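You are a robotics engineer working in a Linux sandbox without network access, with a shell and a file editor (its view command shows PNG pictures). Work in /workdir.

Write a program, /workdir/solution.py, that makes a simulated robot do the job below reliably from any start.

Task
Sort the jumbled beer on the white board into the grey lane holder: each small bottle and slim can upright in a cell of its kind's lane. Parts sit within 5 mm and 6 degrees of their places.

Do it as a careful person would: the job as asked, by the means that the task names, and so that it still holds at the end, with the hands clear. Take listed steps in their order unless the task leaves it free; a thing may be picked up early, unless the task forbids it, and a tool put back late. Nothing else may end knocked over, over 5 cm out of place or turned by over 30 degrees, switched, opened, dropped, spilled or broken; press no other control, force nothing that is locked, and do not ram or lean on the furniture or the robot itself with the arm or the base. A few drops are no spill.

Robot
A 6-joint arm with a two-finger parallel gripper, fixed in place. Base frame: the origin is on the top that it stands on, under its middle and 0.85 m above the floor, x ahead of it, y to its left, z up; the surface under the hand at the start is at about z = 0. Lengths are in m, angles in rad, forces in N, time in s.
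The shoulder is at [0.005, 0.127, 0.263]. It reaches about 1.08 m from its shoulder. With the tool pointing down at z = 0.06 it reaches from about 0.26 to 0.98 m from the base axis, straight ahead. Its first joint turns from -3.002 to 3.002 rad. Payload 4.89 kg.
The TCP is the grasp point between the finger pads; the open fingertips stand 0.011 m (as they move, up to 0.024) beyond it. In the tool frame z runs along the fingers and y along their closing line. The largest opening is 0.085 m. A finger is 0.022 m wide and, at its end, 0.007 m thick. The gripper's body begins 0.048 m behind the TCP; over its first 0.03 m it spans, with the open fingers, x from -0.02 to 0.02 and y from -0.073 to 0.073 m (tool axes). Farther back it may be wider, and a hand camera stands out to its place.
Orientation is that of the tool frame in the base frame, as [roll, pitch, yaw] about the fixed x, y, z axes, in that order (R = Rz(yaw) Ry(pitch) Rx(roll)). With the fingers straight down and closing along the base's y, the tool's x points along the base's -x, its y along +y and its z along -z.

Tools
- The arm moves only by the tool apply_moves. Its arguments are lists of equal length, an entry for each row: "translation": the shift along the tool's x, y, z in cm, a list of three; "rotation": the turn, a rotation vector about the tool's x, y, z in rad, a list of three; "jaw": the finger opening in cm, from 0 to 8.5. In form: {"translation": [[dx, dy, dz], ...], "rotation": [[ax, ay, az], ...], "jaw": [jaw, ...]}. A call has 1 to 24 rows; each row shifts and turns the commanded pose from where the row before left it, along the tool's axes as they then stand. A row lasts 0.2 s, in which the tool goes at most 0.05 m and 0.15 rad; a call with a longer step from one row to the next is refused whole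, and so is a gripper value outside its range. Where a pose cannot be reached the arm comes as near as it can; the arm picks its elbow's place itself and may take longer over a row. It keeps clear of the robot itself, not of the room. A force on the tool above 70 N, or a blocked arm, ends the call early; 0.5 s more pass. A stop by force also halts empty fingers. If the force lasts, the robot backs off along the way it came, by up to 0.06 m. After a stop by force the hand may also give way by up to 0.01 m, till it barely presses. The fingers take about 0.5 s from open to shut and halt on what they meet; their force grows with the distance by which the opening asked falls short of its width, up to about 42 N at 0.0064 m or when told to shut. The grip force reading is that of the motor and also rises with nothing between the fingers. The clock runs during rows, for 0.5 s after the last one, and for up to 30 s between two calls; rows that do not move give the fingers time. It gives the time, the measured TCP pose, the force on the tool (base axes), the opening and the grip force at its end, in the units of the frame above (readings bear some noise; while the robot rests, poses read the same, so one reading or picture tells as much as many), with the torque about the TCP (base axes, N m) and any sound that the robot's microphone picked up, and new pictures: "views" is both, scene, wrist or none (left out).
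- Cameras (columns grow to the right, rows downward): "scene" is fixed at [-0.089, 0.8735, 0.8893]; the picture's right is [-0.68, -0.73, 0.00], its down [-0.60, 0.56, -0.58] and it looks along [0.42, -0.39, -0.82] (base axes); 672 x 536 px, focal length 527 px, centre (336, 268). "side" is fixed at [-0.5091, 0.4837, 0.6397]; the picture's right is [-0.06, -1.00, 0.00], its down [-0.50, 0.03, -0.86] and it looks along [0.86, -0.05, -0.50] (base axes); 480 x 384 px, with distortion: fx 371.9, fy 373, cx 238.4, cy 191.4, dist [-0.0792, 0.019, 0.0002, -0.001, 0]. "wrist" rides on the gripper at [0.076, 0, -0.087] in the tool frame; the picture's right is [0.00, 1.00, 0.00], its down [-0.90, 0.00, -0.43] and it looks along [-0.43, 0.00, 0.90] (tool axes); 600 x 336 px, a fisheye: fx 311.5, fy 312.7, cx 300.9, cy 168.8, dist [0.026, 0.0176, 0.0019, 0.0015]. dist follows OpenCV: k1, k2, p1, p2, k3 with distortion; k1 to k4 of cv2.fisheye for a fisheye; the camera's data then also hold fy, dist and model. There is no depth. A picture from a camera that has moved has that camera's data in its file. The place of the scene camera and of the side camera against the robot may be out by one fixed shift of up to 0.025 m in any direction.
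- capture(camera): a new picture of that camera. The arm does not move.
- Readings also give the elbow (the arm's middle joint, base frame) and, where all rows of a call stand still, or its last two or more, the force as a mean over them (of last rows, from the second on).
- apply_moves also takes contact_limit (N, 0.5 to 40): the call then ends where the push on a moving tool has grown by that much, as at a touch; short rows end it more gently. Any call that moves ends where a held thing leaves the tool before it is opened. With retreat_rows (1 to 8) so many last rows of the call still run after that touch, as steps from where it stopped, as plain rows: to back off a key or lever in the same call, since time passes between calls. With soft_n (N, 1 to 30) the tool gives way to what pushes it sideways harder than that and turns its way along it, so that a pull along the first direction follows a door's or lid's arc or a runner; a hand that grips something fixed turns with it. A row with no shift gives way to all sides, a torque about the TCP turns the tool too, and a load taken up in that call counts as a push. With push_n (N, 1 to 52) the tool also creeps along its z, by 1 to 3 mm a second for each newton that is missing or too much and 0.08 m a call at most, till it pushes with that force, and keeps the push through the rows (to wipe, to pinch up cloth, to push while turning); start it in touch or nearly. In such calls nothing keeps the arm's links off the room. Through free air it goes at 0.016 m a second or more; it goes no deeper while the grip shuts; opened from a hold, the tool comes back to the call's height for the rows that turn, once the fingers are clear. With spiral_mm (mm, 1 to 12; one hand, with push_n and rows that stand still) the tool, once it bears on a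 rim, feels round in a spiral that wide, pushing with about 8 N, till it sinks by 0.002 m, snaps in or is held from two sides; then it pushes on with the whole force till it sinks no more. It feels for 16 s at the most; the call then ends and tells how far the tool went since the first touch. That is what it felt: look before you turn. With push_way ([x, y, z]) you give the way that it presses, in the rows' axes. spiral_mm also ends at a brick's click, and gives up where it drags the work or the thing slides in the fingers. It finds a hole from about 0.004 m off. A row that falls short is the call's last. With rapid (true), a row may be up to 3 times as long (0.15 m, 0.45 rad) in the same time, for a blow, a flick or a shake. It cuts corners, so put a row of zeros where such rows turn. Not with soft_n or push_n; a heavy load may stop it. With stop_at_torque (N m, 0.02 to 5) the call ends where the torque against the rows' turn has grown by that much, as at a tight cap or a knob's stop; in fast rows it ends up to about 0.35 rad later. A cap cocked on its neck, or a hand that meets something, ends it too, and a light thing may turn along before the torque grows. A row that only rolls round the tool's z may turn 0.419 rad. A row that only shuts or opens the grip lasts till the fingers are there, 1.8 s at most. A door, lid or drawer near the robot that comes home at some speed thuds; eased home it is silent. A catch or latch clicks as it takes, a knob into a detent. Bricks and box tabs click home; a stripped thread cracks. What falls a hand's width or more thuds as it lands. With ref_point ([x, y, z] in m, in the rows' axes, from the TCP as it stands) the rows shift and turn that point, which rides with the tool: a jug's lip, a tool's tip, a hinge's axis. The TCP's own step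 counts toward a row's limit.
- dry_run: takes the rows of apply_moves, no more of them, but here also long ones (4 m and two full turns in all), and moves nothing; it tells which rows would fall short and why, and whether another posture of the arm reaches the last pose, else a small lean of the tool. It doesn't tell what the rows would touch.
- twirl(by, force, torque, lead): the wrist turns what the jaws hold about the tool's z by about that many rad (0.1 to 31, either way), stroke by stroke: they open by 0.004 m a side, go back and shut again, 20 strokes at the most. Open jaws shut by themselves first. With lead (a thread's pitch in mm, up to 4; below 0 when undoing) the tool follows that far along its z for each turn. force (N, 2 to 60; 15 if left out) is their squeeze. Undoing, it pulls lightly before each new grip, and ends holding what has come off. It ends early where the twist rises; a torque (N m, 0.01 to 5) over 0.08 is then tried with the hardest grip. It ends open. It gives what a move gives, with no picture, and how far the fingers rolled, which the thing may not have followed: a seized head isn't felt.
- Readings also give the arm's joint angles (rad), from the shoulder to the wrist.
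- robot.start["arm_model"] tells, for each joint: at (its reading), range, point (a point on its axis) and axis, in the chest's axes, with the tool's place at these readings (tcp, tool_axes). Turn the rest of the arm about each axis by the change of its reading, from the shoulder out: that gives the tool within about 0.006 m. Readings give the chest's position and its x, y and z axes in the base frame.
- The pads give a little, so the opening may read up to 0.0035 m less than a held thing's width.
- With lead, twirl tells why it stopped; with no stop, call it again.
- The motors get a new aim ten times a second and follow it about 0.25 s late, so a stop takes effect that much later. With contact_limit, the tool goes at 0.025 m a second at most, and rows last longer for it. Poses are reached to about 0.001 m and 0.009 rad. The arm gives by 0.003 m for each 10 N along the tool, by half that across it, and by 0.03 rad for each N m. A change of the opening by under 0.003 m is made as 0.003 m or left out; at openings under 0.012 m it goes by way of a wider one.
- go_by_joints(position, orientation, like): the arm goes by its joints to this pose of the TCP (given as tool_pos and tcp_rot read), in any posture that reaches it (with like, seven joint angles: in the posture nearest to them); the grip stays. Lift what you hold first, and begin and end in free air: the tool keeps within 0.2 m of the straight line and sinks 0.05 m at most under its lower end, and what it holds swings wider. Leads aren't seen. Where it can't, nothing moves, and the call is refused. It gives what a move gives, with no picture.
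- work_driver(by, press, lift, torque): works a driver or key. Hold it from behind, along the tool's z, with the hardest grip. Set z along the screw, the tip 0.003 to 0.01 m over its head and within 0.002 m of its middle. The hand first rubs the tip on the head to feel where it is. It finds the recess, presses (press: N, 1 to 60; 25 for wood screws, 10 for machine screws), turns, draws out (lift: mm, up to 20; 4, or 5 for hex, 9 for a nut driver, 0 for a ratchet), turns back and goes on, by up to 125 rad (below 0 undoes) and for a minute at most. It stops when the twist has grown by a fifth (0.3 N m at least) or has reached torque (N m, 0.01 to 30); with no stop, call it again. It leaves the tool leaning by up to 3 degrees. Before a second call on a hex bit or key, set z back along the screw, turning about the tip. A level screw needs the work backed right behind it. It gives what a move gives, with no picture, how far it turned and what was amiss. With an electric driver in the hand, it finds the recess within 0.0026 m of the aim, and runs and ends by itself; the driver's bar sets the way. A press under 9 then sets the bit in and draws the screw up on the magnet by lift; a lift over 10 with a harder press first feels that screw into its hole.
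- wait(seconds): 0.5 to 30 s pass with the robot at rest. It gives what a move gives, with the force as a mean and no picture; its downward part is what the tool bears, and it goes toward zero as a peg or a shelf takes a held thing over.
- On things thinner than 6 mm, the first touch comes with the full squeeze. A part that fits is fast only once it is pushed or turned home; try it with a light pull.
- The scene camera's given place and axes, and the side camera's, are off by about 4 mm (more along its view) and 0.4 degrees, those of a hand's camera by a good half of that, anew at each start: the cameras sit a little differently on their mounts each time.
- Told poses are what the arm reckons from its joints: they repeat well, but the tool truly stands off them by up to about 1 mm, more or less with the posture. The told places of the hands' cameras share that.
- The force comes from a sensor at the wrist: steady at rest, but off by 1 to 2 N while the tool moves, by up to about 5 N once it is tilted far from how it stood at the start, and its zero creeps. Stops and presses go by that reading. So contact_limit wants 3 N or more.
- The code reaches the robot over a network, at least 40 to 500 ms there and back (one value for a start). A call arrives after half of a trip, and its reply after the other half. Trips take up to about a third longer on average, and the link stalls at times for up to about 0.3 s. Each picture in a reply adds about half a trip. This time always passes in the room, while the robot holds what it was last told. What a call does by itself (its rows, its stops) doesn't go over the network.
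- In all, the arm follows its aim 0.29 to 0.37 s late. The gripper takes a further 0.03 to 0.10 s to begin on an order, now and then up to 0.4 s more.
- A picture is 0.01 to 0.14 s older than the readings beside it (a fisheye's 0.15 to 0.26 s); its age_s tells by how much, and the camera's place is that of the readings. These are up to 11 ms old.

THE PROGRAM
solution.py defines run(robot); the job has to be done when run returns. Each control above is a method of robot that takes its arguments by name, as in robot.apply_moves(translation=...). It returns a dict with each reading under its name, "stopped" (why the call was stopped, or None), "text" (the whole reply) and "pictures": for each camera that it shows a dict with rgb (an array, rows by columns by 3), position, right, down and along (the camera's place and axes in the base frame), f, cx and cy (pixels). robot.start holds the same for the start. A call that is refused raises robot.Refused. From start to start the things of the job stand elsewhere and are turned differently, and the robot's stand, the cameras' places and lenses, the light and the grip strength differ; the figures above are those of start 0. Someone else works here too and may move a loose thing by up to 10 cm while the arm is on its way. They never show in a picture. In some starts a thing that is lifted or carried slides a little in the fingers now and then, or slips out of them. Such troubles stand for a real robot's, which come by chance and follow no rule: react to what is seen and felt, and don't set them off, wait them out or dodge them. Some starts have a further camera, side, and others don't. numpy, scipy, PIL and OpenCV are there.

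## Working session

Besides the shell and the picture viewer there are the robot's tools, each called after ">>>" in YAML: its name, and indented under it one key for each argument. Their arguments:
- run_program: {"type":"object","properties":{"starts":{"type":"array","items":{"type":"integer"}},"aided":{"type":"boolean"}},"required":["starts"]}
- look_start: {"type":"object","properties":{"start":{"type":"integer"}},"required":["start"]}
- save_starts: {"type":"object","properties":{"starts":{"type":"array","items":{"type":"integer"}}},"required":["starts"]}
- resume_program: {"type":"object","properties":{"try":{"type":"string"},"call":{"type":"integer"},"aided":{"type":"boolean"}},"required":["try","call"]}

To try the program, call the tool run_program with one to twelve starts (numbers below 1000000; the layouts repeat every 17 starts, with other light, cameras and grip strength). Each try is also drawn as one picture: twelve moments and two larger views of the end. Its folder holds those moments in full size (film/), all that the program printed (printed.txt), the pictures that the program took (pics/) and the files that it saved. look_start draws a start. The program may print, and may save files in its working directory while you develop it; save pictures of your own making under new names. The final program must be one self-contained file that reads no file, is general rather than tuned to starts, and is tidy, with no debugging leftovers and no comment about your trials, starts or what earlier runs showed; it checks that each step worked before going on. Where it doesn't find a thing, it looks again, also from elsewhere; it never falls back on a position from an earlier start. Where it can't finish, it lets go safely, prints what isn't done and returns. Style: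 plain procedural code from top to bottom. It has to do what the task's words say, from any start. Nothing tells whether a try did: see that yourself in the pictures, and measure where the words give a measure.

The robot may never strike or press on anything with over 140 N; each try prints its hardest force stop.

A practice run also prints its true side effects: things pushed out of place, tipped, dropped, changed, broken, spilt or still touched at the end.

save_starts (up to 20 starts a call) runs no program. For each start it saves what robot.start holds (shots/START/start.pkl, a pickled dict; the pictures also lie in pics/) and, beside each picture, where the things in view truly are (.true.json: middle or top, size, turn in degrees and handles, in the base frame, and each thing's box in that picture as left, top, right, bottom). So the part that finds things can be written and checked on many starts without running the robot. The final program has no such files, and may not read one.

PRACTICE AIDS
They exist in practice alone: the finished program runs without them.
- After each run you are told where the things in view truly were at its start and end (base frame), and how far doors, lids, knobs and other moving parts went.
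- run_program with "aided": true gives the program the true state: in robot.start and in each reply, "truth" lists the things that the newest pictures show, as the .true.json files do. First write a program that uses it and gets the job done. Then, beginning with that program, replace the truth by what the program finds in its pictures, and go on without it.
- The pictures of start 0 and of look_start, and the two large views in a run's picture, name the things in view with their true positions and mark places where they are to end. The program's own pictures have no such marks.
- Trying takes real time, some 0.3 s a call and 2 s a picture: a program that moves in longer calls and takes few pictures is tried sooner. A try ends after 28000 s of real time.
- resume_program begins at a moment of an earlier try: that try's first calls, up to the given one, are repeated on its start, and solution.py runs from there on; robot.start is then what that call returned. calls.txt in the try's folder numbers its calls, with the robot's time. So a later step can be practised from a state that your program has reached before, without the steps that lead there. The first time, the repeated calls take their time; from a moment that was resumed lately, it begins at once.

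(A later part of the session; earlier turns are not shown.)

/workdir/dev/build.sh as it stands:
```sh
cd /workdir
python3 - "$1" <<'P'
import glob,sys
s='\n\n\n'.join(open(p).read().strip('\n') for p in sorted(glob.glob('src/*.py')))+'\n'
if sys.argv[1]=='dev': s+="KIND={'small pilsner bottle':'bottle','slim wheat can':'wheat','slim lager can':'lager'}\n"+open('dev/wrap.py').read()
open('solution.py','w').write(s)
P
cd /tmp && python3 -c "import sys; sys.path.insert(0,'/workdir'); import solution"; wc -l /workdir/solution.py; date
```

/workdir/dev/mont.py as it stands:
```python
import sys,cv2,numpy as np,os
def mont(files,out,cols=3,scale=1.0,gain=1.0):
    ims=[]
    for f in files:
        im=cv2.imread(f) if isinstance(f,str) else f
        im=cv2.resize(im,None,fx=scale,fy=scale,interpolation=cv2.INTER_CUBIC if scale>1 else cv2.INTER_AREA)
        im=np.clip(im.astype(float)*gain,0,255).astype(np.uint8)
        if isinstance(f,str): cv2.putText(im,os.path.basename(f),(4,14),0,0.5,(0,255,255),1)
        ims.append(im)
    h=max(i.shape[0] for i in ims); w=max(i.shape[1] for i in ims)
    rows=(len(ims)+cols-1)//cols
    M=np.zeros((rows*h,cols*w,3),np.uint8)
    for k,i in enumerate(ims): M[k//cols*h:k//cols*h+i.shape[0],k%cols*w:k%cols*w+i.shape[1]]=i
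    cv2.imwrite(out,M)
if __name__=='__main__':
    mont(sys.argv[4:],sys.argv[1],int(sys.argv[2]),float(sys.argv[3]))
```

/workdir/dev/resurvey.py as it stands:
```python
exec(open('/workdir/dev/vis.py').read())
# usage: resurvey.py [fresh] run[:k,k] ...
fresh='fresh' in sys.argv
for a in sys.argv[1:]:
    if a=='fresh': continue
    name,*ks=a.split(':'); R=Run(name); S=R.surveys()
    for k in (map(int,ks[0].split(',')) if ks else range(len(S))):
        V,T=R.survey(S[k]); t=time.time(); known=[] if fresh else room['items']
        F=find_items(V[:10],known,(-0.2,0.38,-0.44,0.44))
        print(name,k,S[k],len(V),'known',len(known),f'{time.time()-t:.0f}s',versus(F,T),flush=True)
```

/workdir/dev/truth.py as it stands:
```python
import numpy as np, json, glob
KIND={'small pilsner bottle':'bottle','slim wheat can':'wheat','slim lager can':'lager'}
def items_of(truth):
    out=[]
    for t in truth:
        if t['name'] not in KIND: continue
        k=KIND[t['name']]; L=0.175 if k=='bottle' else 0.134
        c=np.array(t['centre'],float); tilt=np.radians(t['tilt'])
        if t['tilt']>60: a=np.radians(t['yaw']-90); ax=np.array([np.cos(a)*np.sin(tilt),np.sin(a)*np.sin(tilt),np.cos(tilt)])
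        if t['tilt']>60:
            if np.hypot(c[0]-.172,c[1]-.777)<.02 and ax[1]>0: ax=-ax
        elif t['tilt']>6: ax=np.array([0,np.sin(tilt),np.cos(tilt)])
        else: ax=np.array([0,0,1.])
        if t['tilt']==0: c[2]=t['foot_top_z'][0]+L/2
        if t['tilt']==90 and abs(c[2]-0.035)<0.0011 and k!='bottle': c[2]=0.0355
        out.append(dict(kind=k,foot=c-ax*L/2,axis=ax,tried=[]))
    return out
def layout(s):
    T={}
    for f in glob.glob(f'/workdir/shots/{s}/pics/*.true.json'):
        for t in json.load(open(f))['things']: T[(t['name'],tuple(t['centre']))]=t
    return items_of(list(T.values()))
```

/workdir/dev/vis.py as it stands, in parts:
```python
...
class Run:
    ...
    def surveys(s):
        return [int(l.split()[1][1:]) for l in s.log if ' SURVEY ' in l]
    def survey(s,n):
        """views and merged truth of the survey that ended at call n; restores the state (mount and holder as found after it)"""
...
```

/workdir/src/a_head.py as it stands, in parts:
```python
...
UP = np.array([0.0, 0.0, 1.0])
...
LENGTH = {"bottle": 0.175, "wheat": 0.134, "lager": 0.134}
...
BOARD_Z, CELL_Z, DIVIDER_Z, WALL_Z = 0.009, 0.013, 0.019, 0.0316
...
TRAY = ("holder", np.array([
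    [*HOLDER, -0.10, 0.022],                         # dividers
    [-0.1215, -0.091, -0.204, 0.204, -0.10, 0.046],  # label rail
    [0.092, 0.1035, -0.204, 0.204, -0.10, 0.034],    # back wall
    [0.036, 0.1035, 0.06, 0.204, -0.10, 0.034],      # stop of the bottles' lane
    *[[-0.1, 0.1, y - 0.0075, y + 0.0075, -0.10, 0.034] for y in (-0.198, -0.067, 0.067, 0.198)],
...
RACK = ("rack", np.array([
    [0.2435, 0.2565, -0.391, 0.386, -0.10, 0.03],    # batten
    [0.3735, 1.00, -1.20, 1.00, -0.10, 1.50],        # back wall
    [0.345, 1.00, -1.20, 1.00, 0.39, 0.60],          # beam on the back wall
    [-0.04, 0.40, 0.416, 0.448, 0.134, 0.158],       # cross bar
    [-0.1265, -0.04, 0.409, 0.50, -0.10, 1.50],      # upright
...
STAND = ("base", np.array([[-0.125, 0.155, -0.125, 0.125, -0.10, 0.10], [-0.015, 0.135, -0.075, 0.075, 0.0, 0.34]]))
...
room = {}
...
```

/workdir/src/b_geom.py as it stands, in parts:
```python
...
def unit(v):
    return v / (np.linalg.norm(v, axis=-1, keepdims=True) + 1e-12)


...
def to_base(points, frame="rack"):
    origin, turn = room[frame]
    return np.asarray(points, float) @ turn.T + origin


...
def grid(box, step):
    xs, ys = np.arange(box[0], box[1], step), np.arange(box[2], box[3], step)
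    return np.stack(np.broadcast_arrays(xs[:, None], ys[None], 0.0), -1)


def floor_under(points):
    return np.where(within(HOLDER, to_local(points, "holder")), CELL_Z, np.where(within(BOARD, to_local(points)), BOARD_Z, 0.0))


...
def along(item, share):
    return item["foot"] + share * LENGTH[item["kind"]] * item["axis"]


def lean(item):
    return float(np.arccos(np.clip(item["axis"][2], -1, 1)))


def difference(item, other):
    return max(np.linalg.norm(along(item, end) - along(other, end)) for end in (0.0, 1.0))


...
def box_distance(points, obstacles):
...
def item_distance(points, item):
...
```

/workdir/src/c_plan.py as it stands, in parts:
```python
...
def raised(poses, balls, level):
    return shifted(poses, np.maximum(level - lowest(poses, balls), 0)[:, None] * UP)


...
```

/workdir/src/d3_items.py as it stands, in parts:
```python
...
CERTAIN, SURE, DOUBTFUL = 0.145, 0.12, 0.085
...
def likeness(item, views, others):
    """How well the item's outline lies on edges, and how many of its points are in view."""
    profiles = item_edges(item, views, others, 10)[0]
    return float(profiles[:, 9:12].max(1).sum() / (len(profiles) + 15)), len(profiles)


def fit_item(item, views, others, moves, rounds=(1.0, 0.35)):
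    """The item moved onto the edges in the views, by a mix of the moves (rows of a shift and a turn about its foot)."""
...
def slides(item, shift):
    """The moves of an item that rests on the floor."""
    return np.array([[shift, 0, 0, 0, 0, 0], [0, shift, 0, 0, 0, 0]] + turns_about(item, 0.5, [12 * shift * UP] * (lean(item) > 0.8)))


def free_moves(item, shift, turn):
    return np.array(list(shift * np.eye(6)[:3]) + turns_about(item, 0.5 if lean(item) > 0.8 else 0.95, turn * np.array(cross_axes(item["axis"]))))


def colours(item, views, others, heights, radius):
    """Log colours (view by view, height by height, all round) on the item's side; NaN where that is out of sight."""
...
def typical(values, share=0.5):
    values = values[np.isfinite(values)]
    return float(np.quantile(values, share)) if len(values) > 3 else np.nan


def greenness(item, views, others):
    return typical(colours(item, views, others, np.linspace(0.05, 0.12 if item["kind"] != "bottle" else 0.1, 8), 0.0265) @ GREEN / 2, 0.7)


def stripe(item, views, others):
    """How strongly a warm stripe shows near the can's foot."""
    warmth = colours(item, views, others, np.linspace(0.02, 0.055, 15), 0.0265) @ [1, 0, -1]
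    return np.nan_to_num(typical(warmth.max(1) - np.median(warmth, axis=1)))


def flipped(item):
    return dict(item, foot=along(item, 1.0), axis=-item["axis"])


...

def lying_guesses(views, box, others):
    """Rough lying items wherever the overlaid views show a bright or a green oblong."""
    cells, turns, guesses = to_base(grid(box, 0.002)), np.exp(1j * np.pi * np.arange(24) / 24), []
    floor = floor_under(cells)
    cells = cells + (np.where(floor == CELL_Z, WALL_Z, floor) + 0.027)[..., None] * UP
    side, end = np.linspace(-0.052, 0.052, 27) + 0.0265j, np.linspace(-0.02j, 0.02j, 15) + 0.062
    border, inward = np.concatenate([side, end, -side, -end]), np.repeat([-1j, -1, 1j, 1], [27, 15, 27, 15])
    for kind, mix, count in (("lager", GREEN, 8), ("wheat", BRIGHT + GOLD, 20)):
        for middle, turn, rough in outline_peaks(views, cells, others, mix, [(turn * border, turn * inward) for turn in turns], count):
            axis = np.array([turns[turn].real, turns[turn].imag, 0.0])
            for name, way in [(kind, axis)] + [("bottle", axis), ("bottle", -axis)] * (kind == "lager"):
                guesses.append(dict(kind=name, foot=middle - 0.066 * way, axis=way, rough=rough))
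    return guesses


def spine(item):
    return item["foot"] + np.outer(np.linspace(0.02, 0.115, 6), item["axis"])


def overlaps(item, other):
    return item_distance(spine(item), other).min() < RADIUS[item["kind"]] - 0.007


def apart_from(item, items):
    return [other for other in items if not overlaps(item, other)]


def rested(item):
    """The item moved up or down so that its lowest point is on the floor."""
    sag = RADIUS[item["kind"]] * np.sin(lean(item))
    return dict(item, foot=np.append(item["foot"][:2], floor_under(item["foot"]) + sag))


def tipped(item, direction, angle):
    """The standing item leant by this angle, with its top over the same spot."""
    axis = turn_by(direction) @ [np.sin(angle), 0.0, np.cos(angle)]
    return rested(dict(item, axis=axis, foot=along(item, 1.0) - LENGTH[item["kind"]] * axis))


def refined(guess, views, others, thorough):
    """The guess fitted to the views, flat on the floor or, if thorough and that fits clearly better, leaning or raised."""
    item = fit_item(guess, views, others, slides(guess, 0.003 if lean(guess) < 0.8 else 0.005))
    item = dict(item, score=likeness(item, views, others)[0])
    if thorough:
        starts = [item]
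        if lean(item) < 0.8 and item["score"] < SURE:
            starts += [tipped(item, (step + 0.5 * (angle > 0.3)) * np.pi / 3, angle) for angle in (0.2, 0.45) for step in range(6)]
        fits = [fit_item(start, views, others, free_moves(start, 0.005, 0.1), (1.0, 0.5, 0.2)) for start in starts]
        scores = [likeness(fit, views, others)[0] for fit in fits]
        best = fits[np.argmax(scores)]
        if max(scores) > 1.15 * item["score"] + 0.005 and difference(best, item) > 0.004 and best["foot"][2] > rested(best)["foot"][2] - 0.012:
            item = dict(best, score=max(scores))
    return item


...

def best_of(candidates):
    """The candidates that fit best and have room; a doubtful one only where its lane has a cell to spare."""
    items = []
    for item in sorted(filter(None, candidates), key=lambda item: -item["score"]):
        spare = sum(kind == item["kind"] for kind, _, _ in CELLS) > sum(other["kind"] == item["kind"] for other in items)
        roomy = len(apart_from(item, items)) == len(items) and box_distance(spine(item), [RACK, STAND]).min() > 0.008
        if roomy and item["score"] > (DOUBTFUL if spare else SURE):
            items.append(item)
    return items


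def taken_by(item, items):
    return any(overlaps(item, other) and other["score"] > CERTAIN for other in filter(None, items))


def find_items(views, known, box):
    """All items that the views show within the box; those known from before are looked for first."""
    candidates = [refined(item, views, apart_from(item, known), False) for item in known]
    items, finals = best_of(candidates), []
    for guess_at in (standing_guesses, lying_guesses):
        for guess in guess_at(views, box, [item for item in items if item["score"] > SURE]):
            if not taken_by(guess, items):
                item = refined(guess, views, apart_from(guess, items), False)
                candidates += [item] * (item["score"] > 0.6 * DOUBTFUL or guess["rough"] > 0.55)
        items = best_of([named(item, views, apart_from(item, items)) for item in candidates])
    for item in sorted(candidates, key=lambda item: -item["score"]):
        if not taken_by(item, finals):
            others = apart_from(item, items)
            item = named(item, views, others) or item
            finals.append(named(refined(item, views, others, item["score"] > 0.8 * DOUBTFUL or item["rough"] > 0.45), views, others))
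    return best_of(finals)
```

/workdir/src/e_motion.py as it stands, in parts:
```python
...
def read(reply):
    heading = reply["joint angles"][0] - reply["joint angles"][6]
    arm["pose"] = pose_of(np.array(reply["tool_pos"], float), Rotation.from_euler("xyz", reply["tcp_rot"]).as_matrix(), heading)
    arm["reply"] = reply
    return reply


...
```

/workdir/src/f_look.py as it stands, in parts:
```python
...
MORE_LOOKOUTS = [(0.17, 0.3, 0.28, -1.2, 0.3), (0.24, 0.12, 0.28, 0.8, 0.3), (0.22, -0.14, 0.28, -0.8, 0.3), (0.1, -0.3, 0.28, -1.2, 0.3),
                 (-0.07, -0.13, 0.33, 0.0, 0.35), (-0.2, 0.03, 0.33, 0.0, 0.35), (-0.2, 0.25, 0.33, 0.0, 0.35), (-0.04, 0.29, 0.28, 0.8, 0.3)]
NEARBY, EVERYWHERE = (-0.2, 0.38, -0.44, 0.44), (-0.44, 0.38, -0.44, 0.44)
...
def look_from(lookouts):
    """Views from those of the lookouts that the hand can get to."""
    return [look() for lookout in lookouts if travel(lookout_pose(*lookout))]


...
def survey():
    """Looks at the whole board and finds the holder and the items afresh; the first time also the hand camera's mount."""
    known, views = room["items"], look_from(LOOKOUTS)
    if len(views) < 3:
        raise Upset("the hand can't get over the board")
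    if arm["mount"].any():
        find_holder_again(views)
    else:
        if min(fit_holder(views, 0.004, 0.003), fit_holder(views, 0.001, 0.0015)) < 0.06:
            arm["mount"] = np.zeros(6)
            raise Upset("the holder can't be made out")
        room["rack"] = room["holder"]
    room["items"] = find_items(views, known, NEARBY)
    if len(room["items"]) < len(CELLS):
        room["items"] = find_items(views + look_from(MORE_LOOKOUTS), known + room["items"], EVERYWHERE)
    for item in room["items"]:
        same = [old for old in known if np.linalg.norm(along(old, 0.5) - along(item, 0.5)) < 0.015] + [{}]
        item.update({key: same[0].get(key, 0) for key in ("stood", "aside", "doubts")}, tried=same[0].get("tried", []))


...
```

View /tmp/a.png

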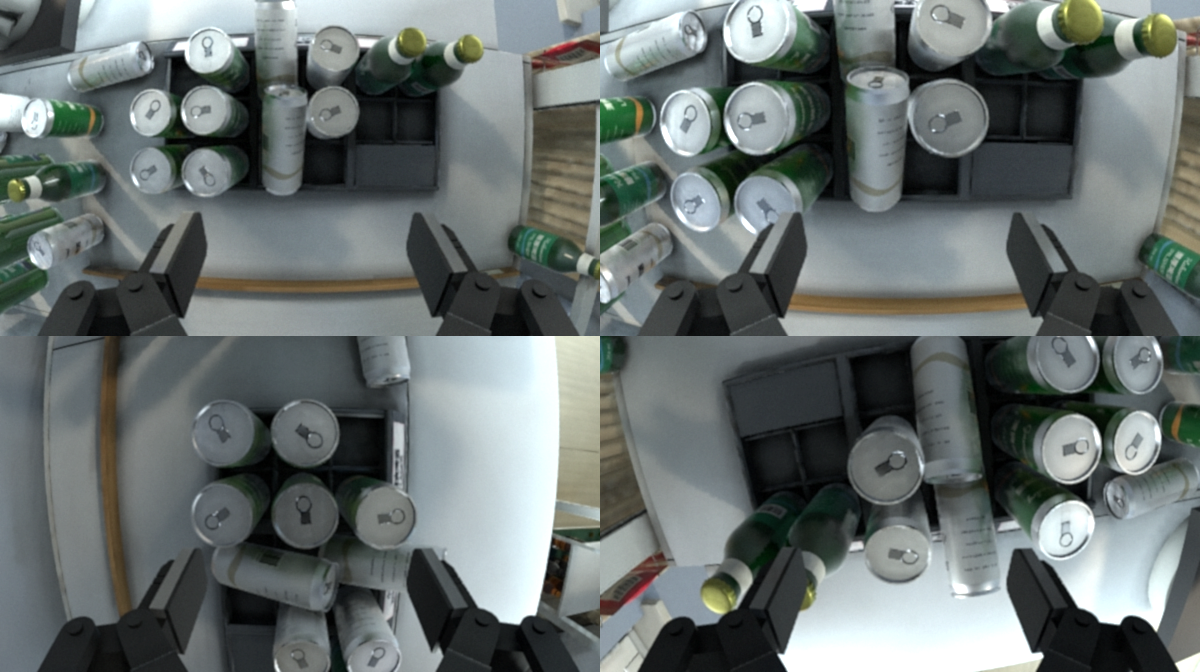

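```bash
cd /workdir && cat > dev/ed.py <<'E'
def sub(p,a,b):
    p='/workdir/'+p; s=open(p).read(); assert s.count(a)>=1,(p,a); s=s.replace(a,b); open(p,'w').write(s)
def between(p,a,b,new):
    p='/workdir/'+p; s=open(p).read(); i=s.index(a); j=s.index(b,i) if b else len(s); open(p,'w').write(s[:i]+new+s[j:])
E
python3 - <<'E'
exec(open('/workdir/dev/ed.py').read())
p='src/d3_items.py'
between(p,"def refined(","def best_of",'''def propped(item, angle, shift):
    """The lying item shifted along itself and with its top raised by this angle."""
    axis = np.cos(angle) * unit(item["axis"] * [1, 1, 0]) + np.sin(angle) * UP
    return rested(dict(item, axis=axis, foot=along(item, 0.5) + (shift - LENGTH[item["kind"]] / 2) * axis))


def refined(guess, views, others, care):
    """The guess fitted to the views flat on the floor or, with more care and if that fits clearly better, leaning or raised."""
    item = fit_item(guess, views, others, slides(guess, 0.003 if lean(guess) < 0.8 else 0.005))
    item = dict(item, score=likeness(item, views, others)[0])
    if care:
        starts = [item]
        if lean(item) < 0.8 and item["score"] < SURE:
            starts += [tipped(item, (step + ring / 2) * np.pi / 3, 0.2 + 0.25 * ring) for ring in range(1 + care) for step in range(6)]
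        elif care > 1 and item["score"] < CERTAIN:
            ends = [item] if item["kind"] == "bottle" else [item, flipped(item)]
            starts += [propped(end, angle, shift) for end in ends for angle in (0.25, 0.55) for shift in (-0.018, 0.018)]
        fits = [fit_item(start, views, others, free_moves(start, 0.005, 0.1), (1.0, 0.5, 0.2)) for start in starts]
        scores = [likeness(fit, views, others)[0] for fit in fits]
        best = fits[np.argmax(scores)]
        if max(scores) > 1.15 * item["score"] + 0.005 and difference(best, item) > 0.004 and best["foot"][2] > rested(best)["foot"][2] - 0.012:
            item = dict(best, score=max(scores))
    return item


def named(item, views, others):
    """The item with the kind and the way round that its colours tell; None if it is new and too little speaks for it."""
    green = greenness(item, views, others)
    if item["kind"] == "bottle":
        return item if green > 0.04 or np.isnan(green) else None
    if not np.isnan(green):
        item = dict(item, kind="lager" if green > 0.07 else "wheat")
    dark = typical(colours(item, views, others, np.linspace(0.05, 0.12, 8), 0.0265)[..., 1]) < -0.3
    flaws = int(item["score"] < CERTAIN) + (dark and item["kind"] == "wheat")
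    if lean(item) > 0.8:
        marks = [stripe(end, views, others) for end in (item, flipped(item))]
        item = flipped(item) if marks[1] > max(marks[0], 0.05) else item
        flaws += max(marks) < 0.05
    return item if flaws < 2 or "tried" in item else None


''')
sub(p,'''        roomy = len(apart_from(item, items)) == len(items) and box_distance(spine(item), [RACK, STAND]).min() > 0.008
''','''        gap = box_distance(spine(item), [RACK, STAND] + [TRAY] * (lean(item) > 0.8)).min()
        roomy = gap > 0.012 and len(apart_from(item, items)) == len(items)
''')
sub(p,"def find_items(views, known, box):","def find_items(views, known, box, care):")
sub(p,"apart_from(item, known), False)","apart_from(item, known), 0)")
sub(p,"apart_from(guess, items), False)","apart_from(guess, items), 0)")
sub(p,'''refined(item, views, others, item["score"] > 0.8 * DOUBTFUL or item["rough"] > 0.45)''','''refined(item, views, others, care * (item["score"] > 0.8 * DOUBTFUL or item["rough"] > 0.45))''')
p='src/f_look.py'
sub(p,"find_items(views, known, NEARBY)","find_items(views, known, NEARBY, 1)")
sub(p,'''find_items(views + look_from(MORE_LOOKOUTS), known + room["items"], EVERYWHERE)''','''find_items(views + look_from(MORE_LOOKOUTS), room["items"] + known, EVERYWHERE, 2)''')
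sub('dev/resurvey.py',"F=find_items(V[:10],known,(-0.2,0.38,-0.44,0.44))","""F=find_items(V[:10],known,(-0.2,0.38,-0.44,0.44),1)
        if len(F)<16: F=find_items(V,F+known,(-0.44,0.38,-0.44,0.44),2); print('  (deep)',end='')""")
E
(OMP_NUM_THREADS=1 python3 dev/resurvey.py 010_start10:1,3,6,7  > /tmp/o1 2>&1 & OMP_NUM_THREADS=1 python3 dev/resurvey.py fresh 010_start10:1,4,8  >/tmp/o2 2>&1; wait); cat /tmp/o1; echo FRESH; cat /tmp/o2
```

```text
010_start10 1 121 10 known 15 13s n 16/16 err med 0.9 max 1.9 minscore 0.132
  (deep)010_start10 3 487 10 known 15 31s n 15/16 err med 0.8 max 3.5 minscore 0.136
    MISSED slim wheat can [0.175, 0.44, 0.065] tilt 62
  (deep)010_start10 6 850 10 known 15 34s n 15/16 err med 0.5 max 2.6 minscore 0.155
    MISSED slim wheat can [0.173, 0.422, 0.066] tilt 60
  (deep)010_start10 7 904 10 known 16 31s n 15/16 err med 0.5 max 4.0 minscore 0.154
    MISSED slim wheat can [0.173, 0.422, 0.066] tilt 60
    OFF slim wheat can->wheat [0.213, 0.493, 0.054] tilt 75->73 d [1.9265 0.8988 3.3877] sc 0.173
FRESH
010_start10 1 121 10 known 0 14s n 16/16 err med 0.9 max 1.9 minscore 0.133
  (deep)010_start10 4 624 10 known 0 22s n 15/16 err med 0.6 max 3.0 minscore 0.156
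    MISSED slim wheat can [0.175, 0.441, 0.065] tilt 62
  (deep)010_start10 8 945 10 known 0 26s n 15/16 err med 0.5 max 4.2 minscore 0.153
    MISSED slim wheat can [0.173, 0.422, 0.066] tilt 60
    OFF slim wheat can->wheat [0.213, 0.493, 0.054] tilt 75->74 d [2.0372 0.8719 3.5984] sc 0.172
```

```bash
cd /workdir && cat > /tmp/t5.py <<'E'
exec(open('/workdir/dev/vis.py').read())
R=Run('010_start10'); S=R.surveys()
for k,c,az in ((3,[.175,.44,.066],3.25),(6,[.173,.422,.067],3.6)):
    V,T=R.survey(S[k])
    F=find_items(V,room['items'],(-0.2,0.38,-0.44,0.44),1)
    best=None
    for a in np.linspace(az-.5,az+.5,9):
        ax=np.array([np.cos(a)*.88,np.sin(a)*.88,.48]); ax=unit(ax); g=dict(kind='wheat',foot=np.array(c)-.067*ax,axis=ax)
        f=fit_item(g,V,F,free_moves(g,.003,.05),(1,.5,.2)); s=likeness(f,V,F)
        if best is None or s>best[0]: best=(s,f)
    s,f=best; f['score']=s[0]; print('true fit',s,along(f,.5),f['axis'],box_distance(spine(f),[TRAY]).min(),named(f,V,F) is not None,stripe(f,V,F),[overlaps(f,o) for o in F].count(True), rested(f)['foot'][2]-f['foot'][2])
    for g in lying_guesses(V,(-0.2,0.38,-0.44,0.44),F):
        if np.linalg.norm(along(g,.5)[:2]-c[:2])<.06:
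            r=refined(g,V,F,0); r2=refined(r,V,F,2); print(g['kind'],along(g,.5),g['axis'],round(g['rough'],2),'->',round(r['score'],3),along(r,.5),'->',round(r2['score'],3),along(r2,.5),r2['axis'],taken_by(g,F))
E
python3 /tmp/t5.py
```

```text
true fit (0.13827487939493704, 334) [0.177  0.441  0.0668] [-0.8949 -0.0028  0.4463] 0.022300616 False 0.0 0 -0.00021308030643216874
bottle [0.1973 0.3907 0.0586] [0. 1. 0.] 0.18 -> 0.031 [0.2009 0.3922 0.0586] -> 0.073 [0.1898 0.4152 0.0531] [-0.1457  0.9851  0.0916] True
lager [0.1973 0.4022 0.0586] [0. 1. 0.] 0.17 -> 0.061 [0.1988 0.4015 0.0586] -> 0.062 [0.1997 0.4015 0.0586] [-0.0292  0.9996  0.    ] True
bottle [0.1973 0.4227 0.0586] [0. 1. 0.] 0.17 -> 0.06 [0.1997 0.4161 0.0586] -> 0.076 [0.1912 0.4144 0.0586] [-0.1602  0.9871  0.    ] True
wheat [0.2003 0.4414 0.0586] [0.9914 0.1305 0.    ] 0.39 -> 0.102 [0.2127 0.4432 0.0586] -> 0.102 [0.2126 0.4431 0.0586] [0.9947 0.1024 0.    ] True
wheat [0.2223 0.4434 0.0586] [0.9914 0.1305 0.    ] 0.34 -> 0.101 [0.2122 0.443  0.0586] -> 0.121 [0.1987 0.4413 0.0563] [-0.8937 -0.0178  0.4483] True
wheat [0.1823 0.4394 0.0586] [0.9914 0.1305 0.    ] 0.33 -> 0.081 [0.1734 0.4396 0.0586] -> 0.138 [0.177  0.4411 0.0668] [-0.8958 -0.0024  0.4445] True
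true fit (0.10831088832180415, 321) [0.1739 0.4222 0.0669] [-0.7883 -0.3565  0.5014] 0.019600708 False 0.0 0 0.002578599181876723
wheat [0.1674 0.4702 0.0586] [0. 1. 0.] 0.31 -> 0.047 [0.1764 0.4638 0.0586] -> 0.059 [0.1847 0.4662 0.073 ] [0.0391 0.8774 0.4781] True
```

```bash
cd /workdir && python3 - <<'E'
exec(open('/workdir/dev/ed.py').read())
p='src/d3_items.py'
sub(p,'''def lying_guesses(views, box, others):
    """Rough lying items wherever the overlaid views show a bright or a green oblong."""
    cells, turns, guesses = to_base(grid(box, 0.002)), np.exp(1j * np.pi * np.arange(24) / 24), []
    floor = floor_under(cells)
    cells = cells + (np.where(floor == CELL_Z, WALL_Z, floor) + 0.027)[..., None] * UP
''','''def lying_guesses(views, box, others, least=0.0):
    """Rough lying items wherever the overlaid views show a bright or a green oblong, on the floor or at the least height."""
    cells, turns, guesses = to_base(grid(box, 0.002)), np.exp(1j * np.pi * np.arange(24) / 24), []
    floor = floor_under(cells)
    cells = cells + np.maximum(np.where(floor == CELL_Z, WALL_Z, floor) + 0.027, least)[..., None] * UP
''')
sub(p,'''def spine(item):''','''def propped_guesses(views, box, others):
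    return lying_guesses(views, np.clip(box, -0.28, 0.28), others, 0.07)


def spine(item):''')
sub(p,"    for guess_at in (standing_guesses, lying_guesses):","    for guess_at in (standing_guesses, lying_guesses, propped_guesses)[:1 + care]:")
sub(p,'''    return any(overlaps(item, other) and other["score"] > CERTAIN for other in filter(None, items))''','''    return any(other["score"] > CERTAIN and item_distance(spine(item)[2:4], other).max() < 0.004 for other in filter(None, items))''')
sub(p,'''int(item["score"] < CERTAIN) +''','''int(item["score"] < (SURE if lean(item) > 0.8 else CERTAIN)) +''')
E
(OMP_NUM_THREADS=1 python3 dev/resurvey.py 010_start10:1,3,6,7  > /tmp/o1 2>&1 & OMP_NUM_THREADS=1 python3 dev/resurvey.py fresh 010_start10:1,4,8 010_start3:0 >/tmp/o2 2>&1; wait); cat /tmp/o1; echo FRESH; cat /tmp/o2
```

```text
010_start10 1 121 10 known 15 16s n 16/16 err med 0.9 max 1.9 minscore 0.132
  (deep)010_start10 3 487 10 known 15 44s n 16/16 err med 0.8 max 3.5 minscore 0.095
  (deep)010_start10 6 850 10 known 15 53s n 15/16 err med 0.5 max 2.6 minscore 0.155
    MISSED slim wheat can [0.173, 0.422, 0.066] tilt 60
  (deep)010_start10 7 904 10 known 16 49s n 15/16 err med 0.5 max 4.0 minscore 0.154
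    MISSED slim wheat can [0.173, 0.422, 0.066] tilt 60
    OFF slim wheat can->wheat [0.213, 0.493, 0.054] tilt 75->73 d [1.9265 0.8988 3.3877] sc 0.173
FRESH
010_start10 1 121 10 known 0 16s n 16/16 err med 0.9 max 1.9 minscore 0.133
  (deep)010_start10 4 624 10 known 0 37s n 16/16 err med 0.6 max 3.0 minscore 0.099
  (deep)010_start10 8 945 10 known 0 42s n 15/16 err med 0.5 max 4.2 minscore 0.153
    MISSED slim wheat can [0.173, 0.422, 0.066] tilt 60
    OFF slim wheat can->wheat [0.213, 0.493, 0.054] tilt 75->74 d [2.0372 0.8719 3.5984] sc 0.172
010_start3 0 33 10 known 0 15s n 16/16 err med 1.2 max 3.1 minscore 0.139
```

```bash
cd /workdir && (OMP_NUM_THREADS=1 python3 dev/plansim.py q 0 3 7 & OMP_NUM_THREADS=1 python3 dev/plansim.py q 10 12 13; wait); bash dev/build.sh dev; python3 -m pyflakes solution.py 2>&1 | head; git add -A src dev >/dev/null 2>&1; git commit -qm wip
```

```text
16 items 22 moves left [] worst 6.8 high [0.09, 0.09, 0.09] gmin 5.4 notravel 0 32 s
16 items 22 moves left [] worst 3.7 high [0.09, 0.09, 0.09, 0.09] gmin 5.4 notravel 0 34 s
16 items 22 moves left [] worst 7.1 high [0.09, 0.09, 0.09] gmin 5.4 notravel 0 26 s
16 items 22 moves left [] worst 7.1 high [0.09, 0.09, 0.09] gmin 5.4 notravel 0 30 s
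16 items 23 moves left [] worst 3.9 high [0.09, 0.09, 0.09, 0.09] gmin 5.4 notravel 0 29 s
16 items 22 moves left [] worst 5.0 high [0.09, 0.09] gmin 3.4 notravel 0 28 s
1554 /workdir/solution.py
python3.13: No module named pyflakes
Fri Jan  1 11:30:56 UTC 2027bash: git: command not found
```

>>> run_program:
  starts: [10,18,19,21,25,29]
  aided: true

```text
start 10: the program ran to its end; ended at 1362 s after 585 calls; force stops 0; side effects: none; picture: runs/011_start10/film.png
truly, at the start (base frame, m): small pilsner bottle middle [0.436, 0.207, 0.097], turned -150.0 degrees; small pilsner bottle middle [0.346, 0.127, 0.097], turned -103.0 degrees; small pilsner bottle middle [0.454, 0.87, 0.095], turned -14.0 degrees; small pilsner bottle middle [0.354, 0.741, 0.097], turned -9.0 degrees; slim wheat can middle [0.442, 0.735, 0.076], turned -150.0 degrees; slim wheat can middle [0.259, 0.21, 0.076], turned -103.0 degrees; slim wheat can middle [0.424, 0.472, 0.035], turned 174.0 degrees; slim wheat can middle [0.174, 0.175, 0.035], turned -172.0 degrees; slim wheat can middle [0.302, 0.82, 0.035], turned 93.0 degrees; slim wheat can middle [0.436, 0.116, 0.076], turned 131.0 degrees; slim lager can middle [0.349, 0.212, 0.076], turned -150.0 degrees; slim lager can middle [0.256, 0.126, 0.076], turned -103.0 degrees; slim lager can middle [0.262, 0.738, 0.076], turned -56.0 degrees; slim lager can middle [0.436, 0.627, 0.035], turned 6.0 degrees; slim lager can middle [0.436, 0.32, 0.035], turned -9.0 degrees; slim lager can middle [0.172, 0.777, 0.035], turned 173.0 degrees
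truly, at the end (base frame, m): small pilsner bottle middle [0.198, 0.578, 0.101], turned -150.0 degrees; small pilsner bottle middle [0.261, 0.578, 0.1], turned -73.0 degrees; small pilsner bottle middle [0.261, 0.641, 0.1], turned -14.0 degrees; small pilsner bottle middle [0.198, 0.641, 0.101], turned -54.0 degrees; slim wheat can middle [0.197, 0.443, 0.08], turned -146.0 degrees; slim wheat can middle [0.261, 0.443, 0.08], turned -118.0 degrees; slim wheat can middle [0.197, 0.507, 0.08], turned 157.0 degrees; slim wheat can middle [0.325, 0.507, 0.08], turned -38.0 degrees; slim wheat can middle [0.261, 0.506, 0.08], turned -155.0 degrees; slim wheat can middle [0.326, 0.443, 0.08], turned 131.0 degrees; slim lager can middle [0.324, 0.309, 0.08], turned -150.0 degrees; slim lager can middle [0.197, 0.309, 0.08], turned -12.0 degrees; slim lager can middle [0.326, 0.373, 0.08], turned -56.0 degrees; slim lager can middle [0.26, 0.373, 0.08], turned 37.0 degrees; slim lager can middle [0.261, 0.31, 0.08], turned 52.0 degrees; slim lager can middle [0.197, 0.374, 0.08], turned -173.0 degrees
Looking again: a wheat is not where it was
16 of 16 cells hold an upright item of their lane's kind.

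start 18: the program ran to its end; ended at 1008 s after 526 calls; force stops 0; side effects: none; picture: runs/011_start18/film.png
truly, at the start (base frame, m): small pilsner bottle middle [0.436, 0.207, 0.097], turned -150.0 degrees; small pilsner bottle middle [0.346, 0.127, 0.097], turned -103.0 degrees; small pilsner bottle middle [0.474, 0.821, 0.097], turned 72.0 degrees; small pilsner bottle middle [0.354, 0.741, 0.097], turned -9.0 degrees; slim wheat can middle [0.442, 0.735, 0.076], turned -150.0 degrees; slim wheat can middle [0.259, 0.21, 0.076], turned -103.0 degrees; slim wheat can middle [0.424, 0.472, 0.035], turned 174.0 degrees; slim wheat can middle [0.174, 0.175, 0.035], turned -172.0 degrees; slim wheat can middle [0.302, 0.82, 0.035], turned 93.0 degrees; slim wheat can middle [0.471, 0.119, 0.076], turned -160.0 degrees; slim lager can middle [0.349, 0.212, 0.076], turned -150.0 degrees; slim lager can middle [0.256, 0.126, 0.076], turned -103.0 degrees; slim lager can middle [0.262, 0.738, 0.076], turned -56.0 degrees; slim lager can middle [0.436, 0.627, 0.035], turned 6.0 degrees; slim lager can middle [0.436, 0.32, 0.035], turned -9.0 degrees; slim lager can middle [0.172, 0.777, 0.035], turned 173.0 degrees
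truly, at the end (base frame, m): small pilsner bottle middle [0.198, 0.578, 0.101], turned -165.0 degrees; small pilsner bottle middle [0.261, 0.64, 0.1], turned -88.0 degrees; small pilsner bottle middle [0.261, 0.578, 0.1], turned 42.0 degrees; small pilsner bottle middle [0.198, 0.641, 0.101], turned -9.0 degrees; slim wheat can middle [0.197, 0.444, 0.08], turned -150.0 degrees; slim wheat can middle [0.261, 0.442, 0.08], turned -58.0 degrees; slim wheat can middle [0.197, 0.506, 0.08], turned 159.0 degrees; slim wheat can middle [0.325, 0.506, 0.08], turned -7.0 degrees; slim wheat can middle [0.261, 0.506, 0.08], turned 72.0 degrees; slim wheat can middle [0.324, 0.443, 0.08], turned -145.0 degrees; slim lager can middle [0.324, 0.372, 0.08], turned -105.0 degrees; slim lager can middle [0.197, 0.309, 0.08], turned -73.0 degrees; slim lager can middle [0.325, 0.309, 0.08], turned -41.0 degrees; slim lager can middle [0.197, 0.372, 0.08], turned 97.0 degrees; slim lager can middle [0.261, 0.309, 0.08], turned 52.0 degrees; slim lager can middle [0.262, 0.372, 0.08], turned -162.0 degrees
16 of 16 cells hold an upright item of their lane's kind.

start 19: the program ran to its end; ended at 1097 s after 563 calls; force stops 0; side effects: none; picture: runs/011_start19/film.png
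truly, at the start (base frame, m): small pilsner bottle middle [0.436, 0.207, 0.097], turned -150.0 degrees; small pilsner bottle middle [0.346, 0.127, 0.097], turned -103.0 degrees; small pilsner bottle middle [0.439, 0.82, 0.097], turned -56.0 degrees; small pilsner bottle middle [0.354, 0.741, 0.097], turned -9.0 degrees; slim wheat can middle [0.442, 0.735, 0.076], turned -150.0 degrees; slim wheat can middle [0.259, 0.21, 0.076], turned -103.0 degrees; slim wheat can middle [0.424, 0.472, 0.035], turned 174.0 degrees; slim wheat can middle [0.174, 0.175, 0.035], turned -172.0 degrees; slim wheat can middle [0.302, 0.82, 0.035], turned 93.0 degrees; slim wheat can middle [0.467, 0.116, 0.076], turned -150.0 degrees; slim lager can middle [0.349, 0.212, 0.076], turned -150.0 degrees; slim lager can middle [0.256, 0.126, 0.076], turned -103.0 degrees; slim lager can middle [0.262, 0.738, 0.076], turned -56.0 degrees; slim lager can middle [0.436, 0.627, 0.035], turned 6.0 degrees; slim lager can middle [0.436, 0.32, 0.035], turned -9.0 degrees; slim lager can middle [0.172, 0.777, 0.035], turned 173.0 degrees
truly, at the end (base frame, m): small pilsner bottle middle [0.198, 0.577, 0.101], turned -165.0 degrees; small pilsner bottle middle [0.261, 0.641, 0.1], turned -88.0 degrees; small pilsner bottle middle [0.198, 0.642, 0.101], turned -26.0 degrees; small pilsner bottle middle [0.262, 0.578, 0.1], turned -9.0 degrees; slim wheat can middle [0.197, 0.444, 0.08], turned -150.0 degrees; slim wheat can middle [0.26, 0.444, 0.08], turned -118.0 degrees; slim wheat can middle [0.197, 0.507, 0.08], turned 157.0 degrees; slim wheat can middle [0.326, 0.507, 0.08], turned -37.0 degrees; slim wheat can middle [0.261, 0.508, 0.08], turned -112.0 degrees; slim wheat can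 middle [0.326, 0.443, 0.08], turned -135.0 degrees; slim lager can middle [0.324, 0.309, 0.08], turned -150.0 degrees; slim lager can middle [0.197, 0.309, 0.08], turned 2.0 degrees; slim lager can middle [0.326, 0.374, 0.08], turned -56.0 degrees; slim lager can middle [0.26, 0.373, 0.08], turned 37.0 degrees; slim lager can middle [0.26, 0.311, 0.08], turned 52.0 degrees; slim lager can middle [0.197, 0.374, 0.08], turned -172.0 degrees
Looking again: the holder has moved
16 of 16 cells hold an upright item of their lane's kind.

start 21: the program ran to its end; ended at 1247 s after 581 calls; force stops 0; side effects: none; picture: runs/011_start21/film.png
truly, at the start (base frame, m): small pilsner bottle middle [0.436, 0.207, 0.097], turned -150.0 degrees; small pilsner bottle middle [0.346, 0.127, 0.097], turned -103.0 degrees; small pilsner bottle middle [0.439, 0.82, 0.097], turned -56.0 degrees; small pilsner bottle middle [0.354, 0.741, 0.097], turned -9.0 degrees; slim wheat can middle [0.442, 0.735, 0.076], turned -150.0 degrees; slim wheat can middle [0.259, 0.21, 0.076], turned -103.0 degrees; slim wheat can middle [0.424, 0.472, 0.035], turned 174.0 degrees; slim wheat can middle [0.174, 0.175, 0.035], turned -172.0 degrees; slim wheat can middle [0.302, 0.82, 0.035], turned 93.0 degrees; slim wheat can middle [0.436, 0.125, 0.076], turned 85.0 degrees; slim lager can middle [0.349, 0.212, 0.076], turned -150.0 degrees; slim lager can middle [0.265, 0.128, 0.076], turned -28.0 degrees; slim lager can middle [0.262, 0.738, 0.076], turned -56.0 degrees; slim lager can middle [0.436, 0.627, 0.035], turned 6.0 degrees; slim lager can middle [0.436, 0.32, 0.035], turned -9.0 degrees; slim lager can middle [0.172, 0.777, 0.035], turned 173.0 degrees
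truly, at the end (base frame, m): small pilsner bottle middle [0.198, 0.577, 0.101], turned -150.0 degrees; small pilsner bottle middle [0.262, 0.641, 0.1], turned -103.0 degrees; small pilsner bottle middle [0.198, 0.641, 0.101], turned -26.0 degrees; small pilsner bottle middle [0.263, 0.577, 0.1], turned -9.0 degrees; slim wheat can middle [0.197, 0.444, 0.08], turned -150.0 degrees; slim wheat can middle [0.26, 0.444, 0.08], turned -118.0 degrees; slim wheat can middle [0.197, 0.508, 0.08], turned 157.0 degrees; slim wheat can middle [0.326, 0.507, 0.08], turned -113.0 degrees; slim wheat can middle [0.262, 0.506, 0.08], turned -65.0 degrees; slim wheat can middle [0.325, 0.445, 0.08], turned 100.0 degrees; slim lager can middle [0.324, 0.31, 0.08], turned -150.0 degrees; slim lager can middle [0.197, 0.311, 0.08], turned 47.0 degrees; slim lager can middle [0.326, 0.374, 0.08], turned -56.0 degrees; slim lager can middle [0.197, 0.374, 0.08], turned 97.0 degrees; slim lager can middle [0.261, 0.31, 0.08], turned 52.0 degrees; slim lager can middle [0.26, 0.374, 0.08], turned -158.0 degrees
Looking again: stopped in row 8: the held thing left the tool; the commanded pose is now the measured one
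15 of 16 cells hold an upright item of their lane's kind.
Not done: the lager at [0.197 0.444 0.08 ] is not in a cell of its lane.

start 25: the program ran to its end; ended at 1012 s after 530 calls; force stops 0; side effects: none; picture: runs/011_start25/film.png
truly, at the start (base frame, m): small pilsner bottle middle [0.436, 0.207, 0.097], turned -150.0 degrees; small pilsner bottle middle [0.346, 0.127, 0.097], turned -103.0 degrees; small pilsner bottle middle [0.439, 0.82, 0.097], turned -56.0 degrees; small pilsner bottle middle [0.354, 0.741, 0.097], turned -9.0 degrees; slim wheat can middle [0.442, 0.735, 0.076], turned -150.0 degrees; slim wheat can middle [0.259, 0.21, 0.076], turned -103.0 degrees; slim wheat can middle [0.424, 0.472, 0.035], turned 174.0 degrees; slim wheat can middle [0.174, 0.175, 0.035], turned -172.0 degrees; slim wheat can middle [0.302, 0.82, 0.035], turned 93.0 degrees; slim wheat can middle [0.471, 0.116, 0.076], turned 107.0 degrees; slim lager can middle [0.349, 0.212, 0.076], turned -150.0 degrees; slim lager can middle [0.256, 0.126, 0.076], turned -103.0 degrees; slim lager can middle [0.262, 0.738, 0.076], turned -56.0 degrees; slim lager can middle [0.436, 0.627, 0.035], turned 6.0 degrees; slim lager can middle [0.436, 0.32, 0.035], turned -9.0 degrees; slim lager can middle [0.172, 0.777, 0.035], turned 173.0 degrees
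truly, at the end (base frame, m): small pilsner bottle middle [0.198, 0.577, 0.101], turned -150.0 degrees; small pilsner bottle middle [0.262, 0.641, 0.1], turned -102.0 degrees; small pilsner bottle middle [0.198, 0.642, 0.101], turned -26.0 degrees; small pilsner bottle middle [0.262, 0.577, 0.1], turned -9.0 degrees; slim wheat can middle [0.197, 0.443, 0.08], turned -150.0 degrees; slim wheat can middle [0.261, 0.443, 0.08], turned -58.0 degrees; slim wheat can middle [0.197, 0.506, 0.08], turned 157.0 degrees; slim wheat can middle [0.326, 0.507, 0.08], turned -8.0 degrees; slim wheat can middle [0.261, 0.507, 0.08], turned -154.0 degrees; slim wheat can middle [0.326, 0.442, 0.08], turned -147.0 degrees; slim lager can middle [0.326, 0.372, 0.08], turned 166.0 degrees; slim lager can middle [0.197, 0.309, 0.08], turned -13.0 degrees; slim lager can middle [0.324, 0.309, 0.08], turned -56.0 degrees; slim lager can middle [0.262, 0.372, 0.08], turned 54.0 degrees; slim lager can middle [0.261, 0.31, 0.08], turned 53.0 degrees; slim lager can middle [0.197, 0.373, 0.08], turned -171.0 degrees
16 of 16 cells hold an upright item of their lane's kind.

start 29: the program ran to its end; ended at 1368 s after 748 calls; force stops 0; side effects: none; picture: runs/011_start29/film.png
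truly, at the start (base frame, m): small pilsner bottle middle [0.436, 0.207, 0.097], turned -150.0 degrees; small pilsner bottle middle [0.346, 0.127, 0.097], turned -103.0 degrees; small pilsner bottle middle [0.419, 0.87, 0.095], turned 104.0 degrees; small pilsner bottle middle [0.354, 0.741, 0.097], turned -9.0 degrees; slim wheat can middle [0.473, 0.76, 0.076], turned -125.0 degrees; slim wheat can middle [0.259, 0.21, 0.076], turned -103.0 degrees; slim wheat can middle [0.424, 0.472, 0.035], turned 174.0 degrees; slim wheat can middle [0.174, 0.175, 0.035], turned -172.0 degrees; slim wheat can middle [0.302, 0.82, 0.035], turned 93.0 degrees; slim wheat can middle [0.436, 0.125, 0.076], turned 85.0 degrees; slim lager can middle [0.349, 0.212, 0.076], turned -150.0 degrees; slim lager can middle [0.256, 0.126, 0.076], turned -103.0 degrees; slim lager can middle [0.262, 0.738, 0.076], turned -56.0 degrees; slim lager can middle [0.436, 0.627, 0.035], turned 6.0 degrees; slim lager can middle [0.436, 0.32, 0.035], turned -9.0 degrees; slim lager can middle [0.172, 0.777, 0.035], turned 173.0 degrees
truly, at the end (base frame, m): small pilsner bottle middle [0.199, 0.577, 0.101], turned -150.0 degrees; small pilsner bottle middle [0.262, 0.577, 0.1], turned -74.0 degrees; small pilsner bottle middle [0.261, 0.64, 0.1], turned 133.0 degrees; small pilsner bottle middle [0.198, 0.641, 0.101], turned -54.0 degrees; slim wheat can middle [0.197, 0.443, 0.08], turned -110.0 degrees; slim wheat can middle [0.262, 0.443, 0.08], turned -58.0 degrees; slim wheat can middle [0.198, 0.506, 0.08], turned -52.0 degrees; slim wheat can middle [0.326, 0.507, 0.08], turned -67.0 degrees; slim wheat can middle [0.261, 0.507, 0.08], turned 68.0 degrees; slim wheat can middle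 [0.326, 0.444, 0.08], turned 100.0 degrees; slim lager can middle [0.326, 0.373, 0.08], turned -180.0 degrees; slim lager can middle [0.197, 0.309, 0.08], turned -73.0 degrees; slim lager can middle [0.326, 0.31, 0.08], turned -41.0 degrees; slim lager can middle [0.197, 0.373, 0.08], turned 97.0 degrees; slim lager can middle [0.261, 0.31, 0.08], turned 53.0 degrees; slim lager can middle [0.261, 0.372, 0.08], turned -170.0 degrees
Looking again: the bottle won't go down
16 of 16 cells hold an upright item of their lane's kind.
```

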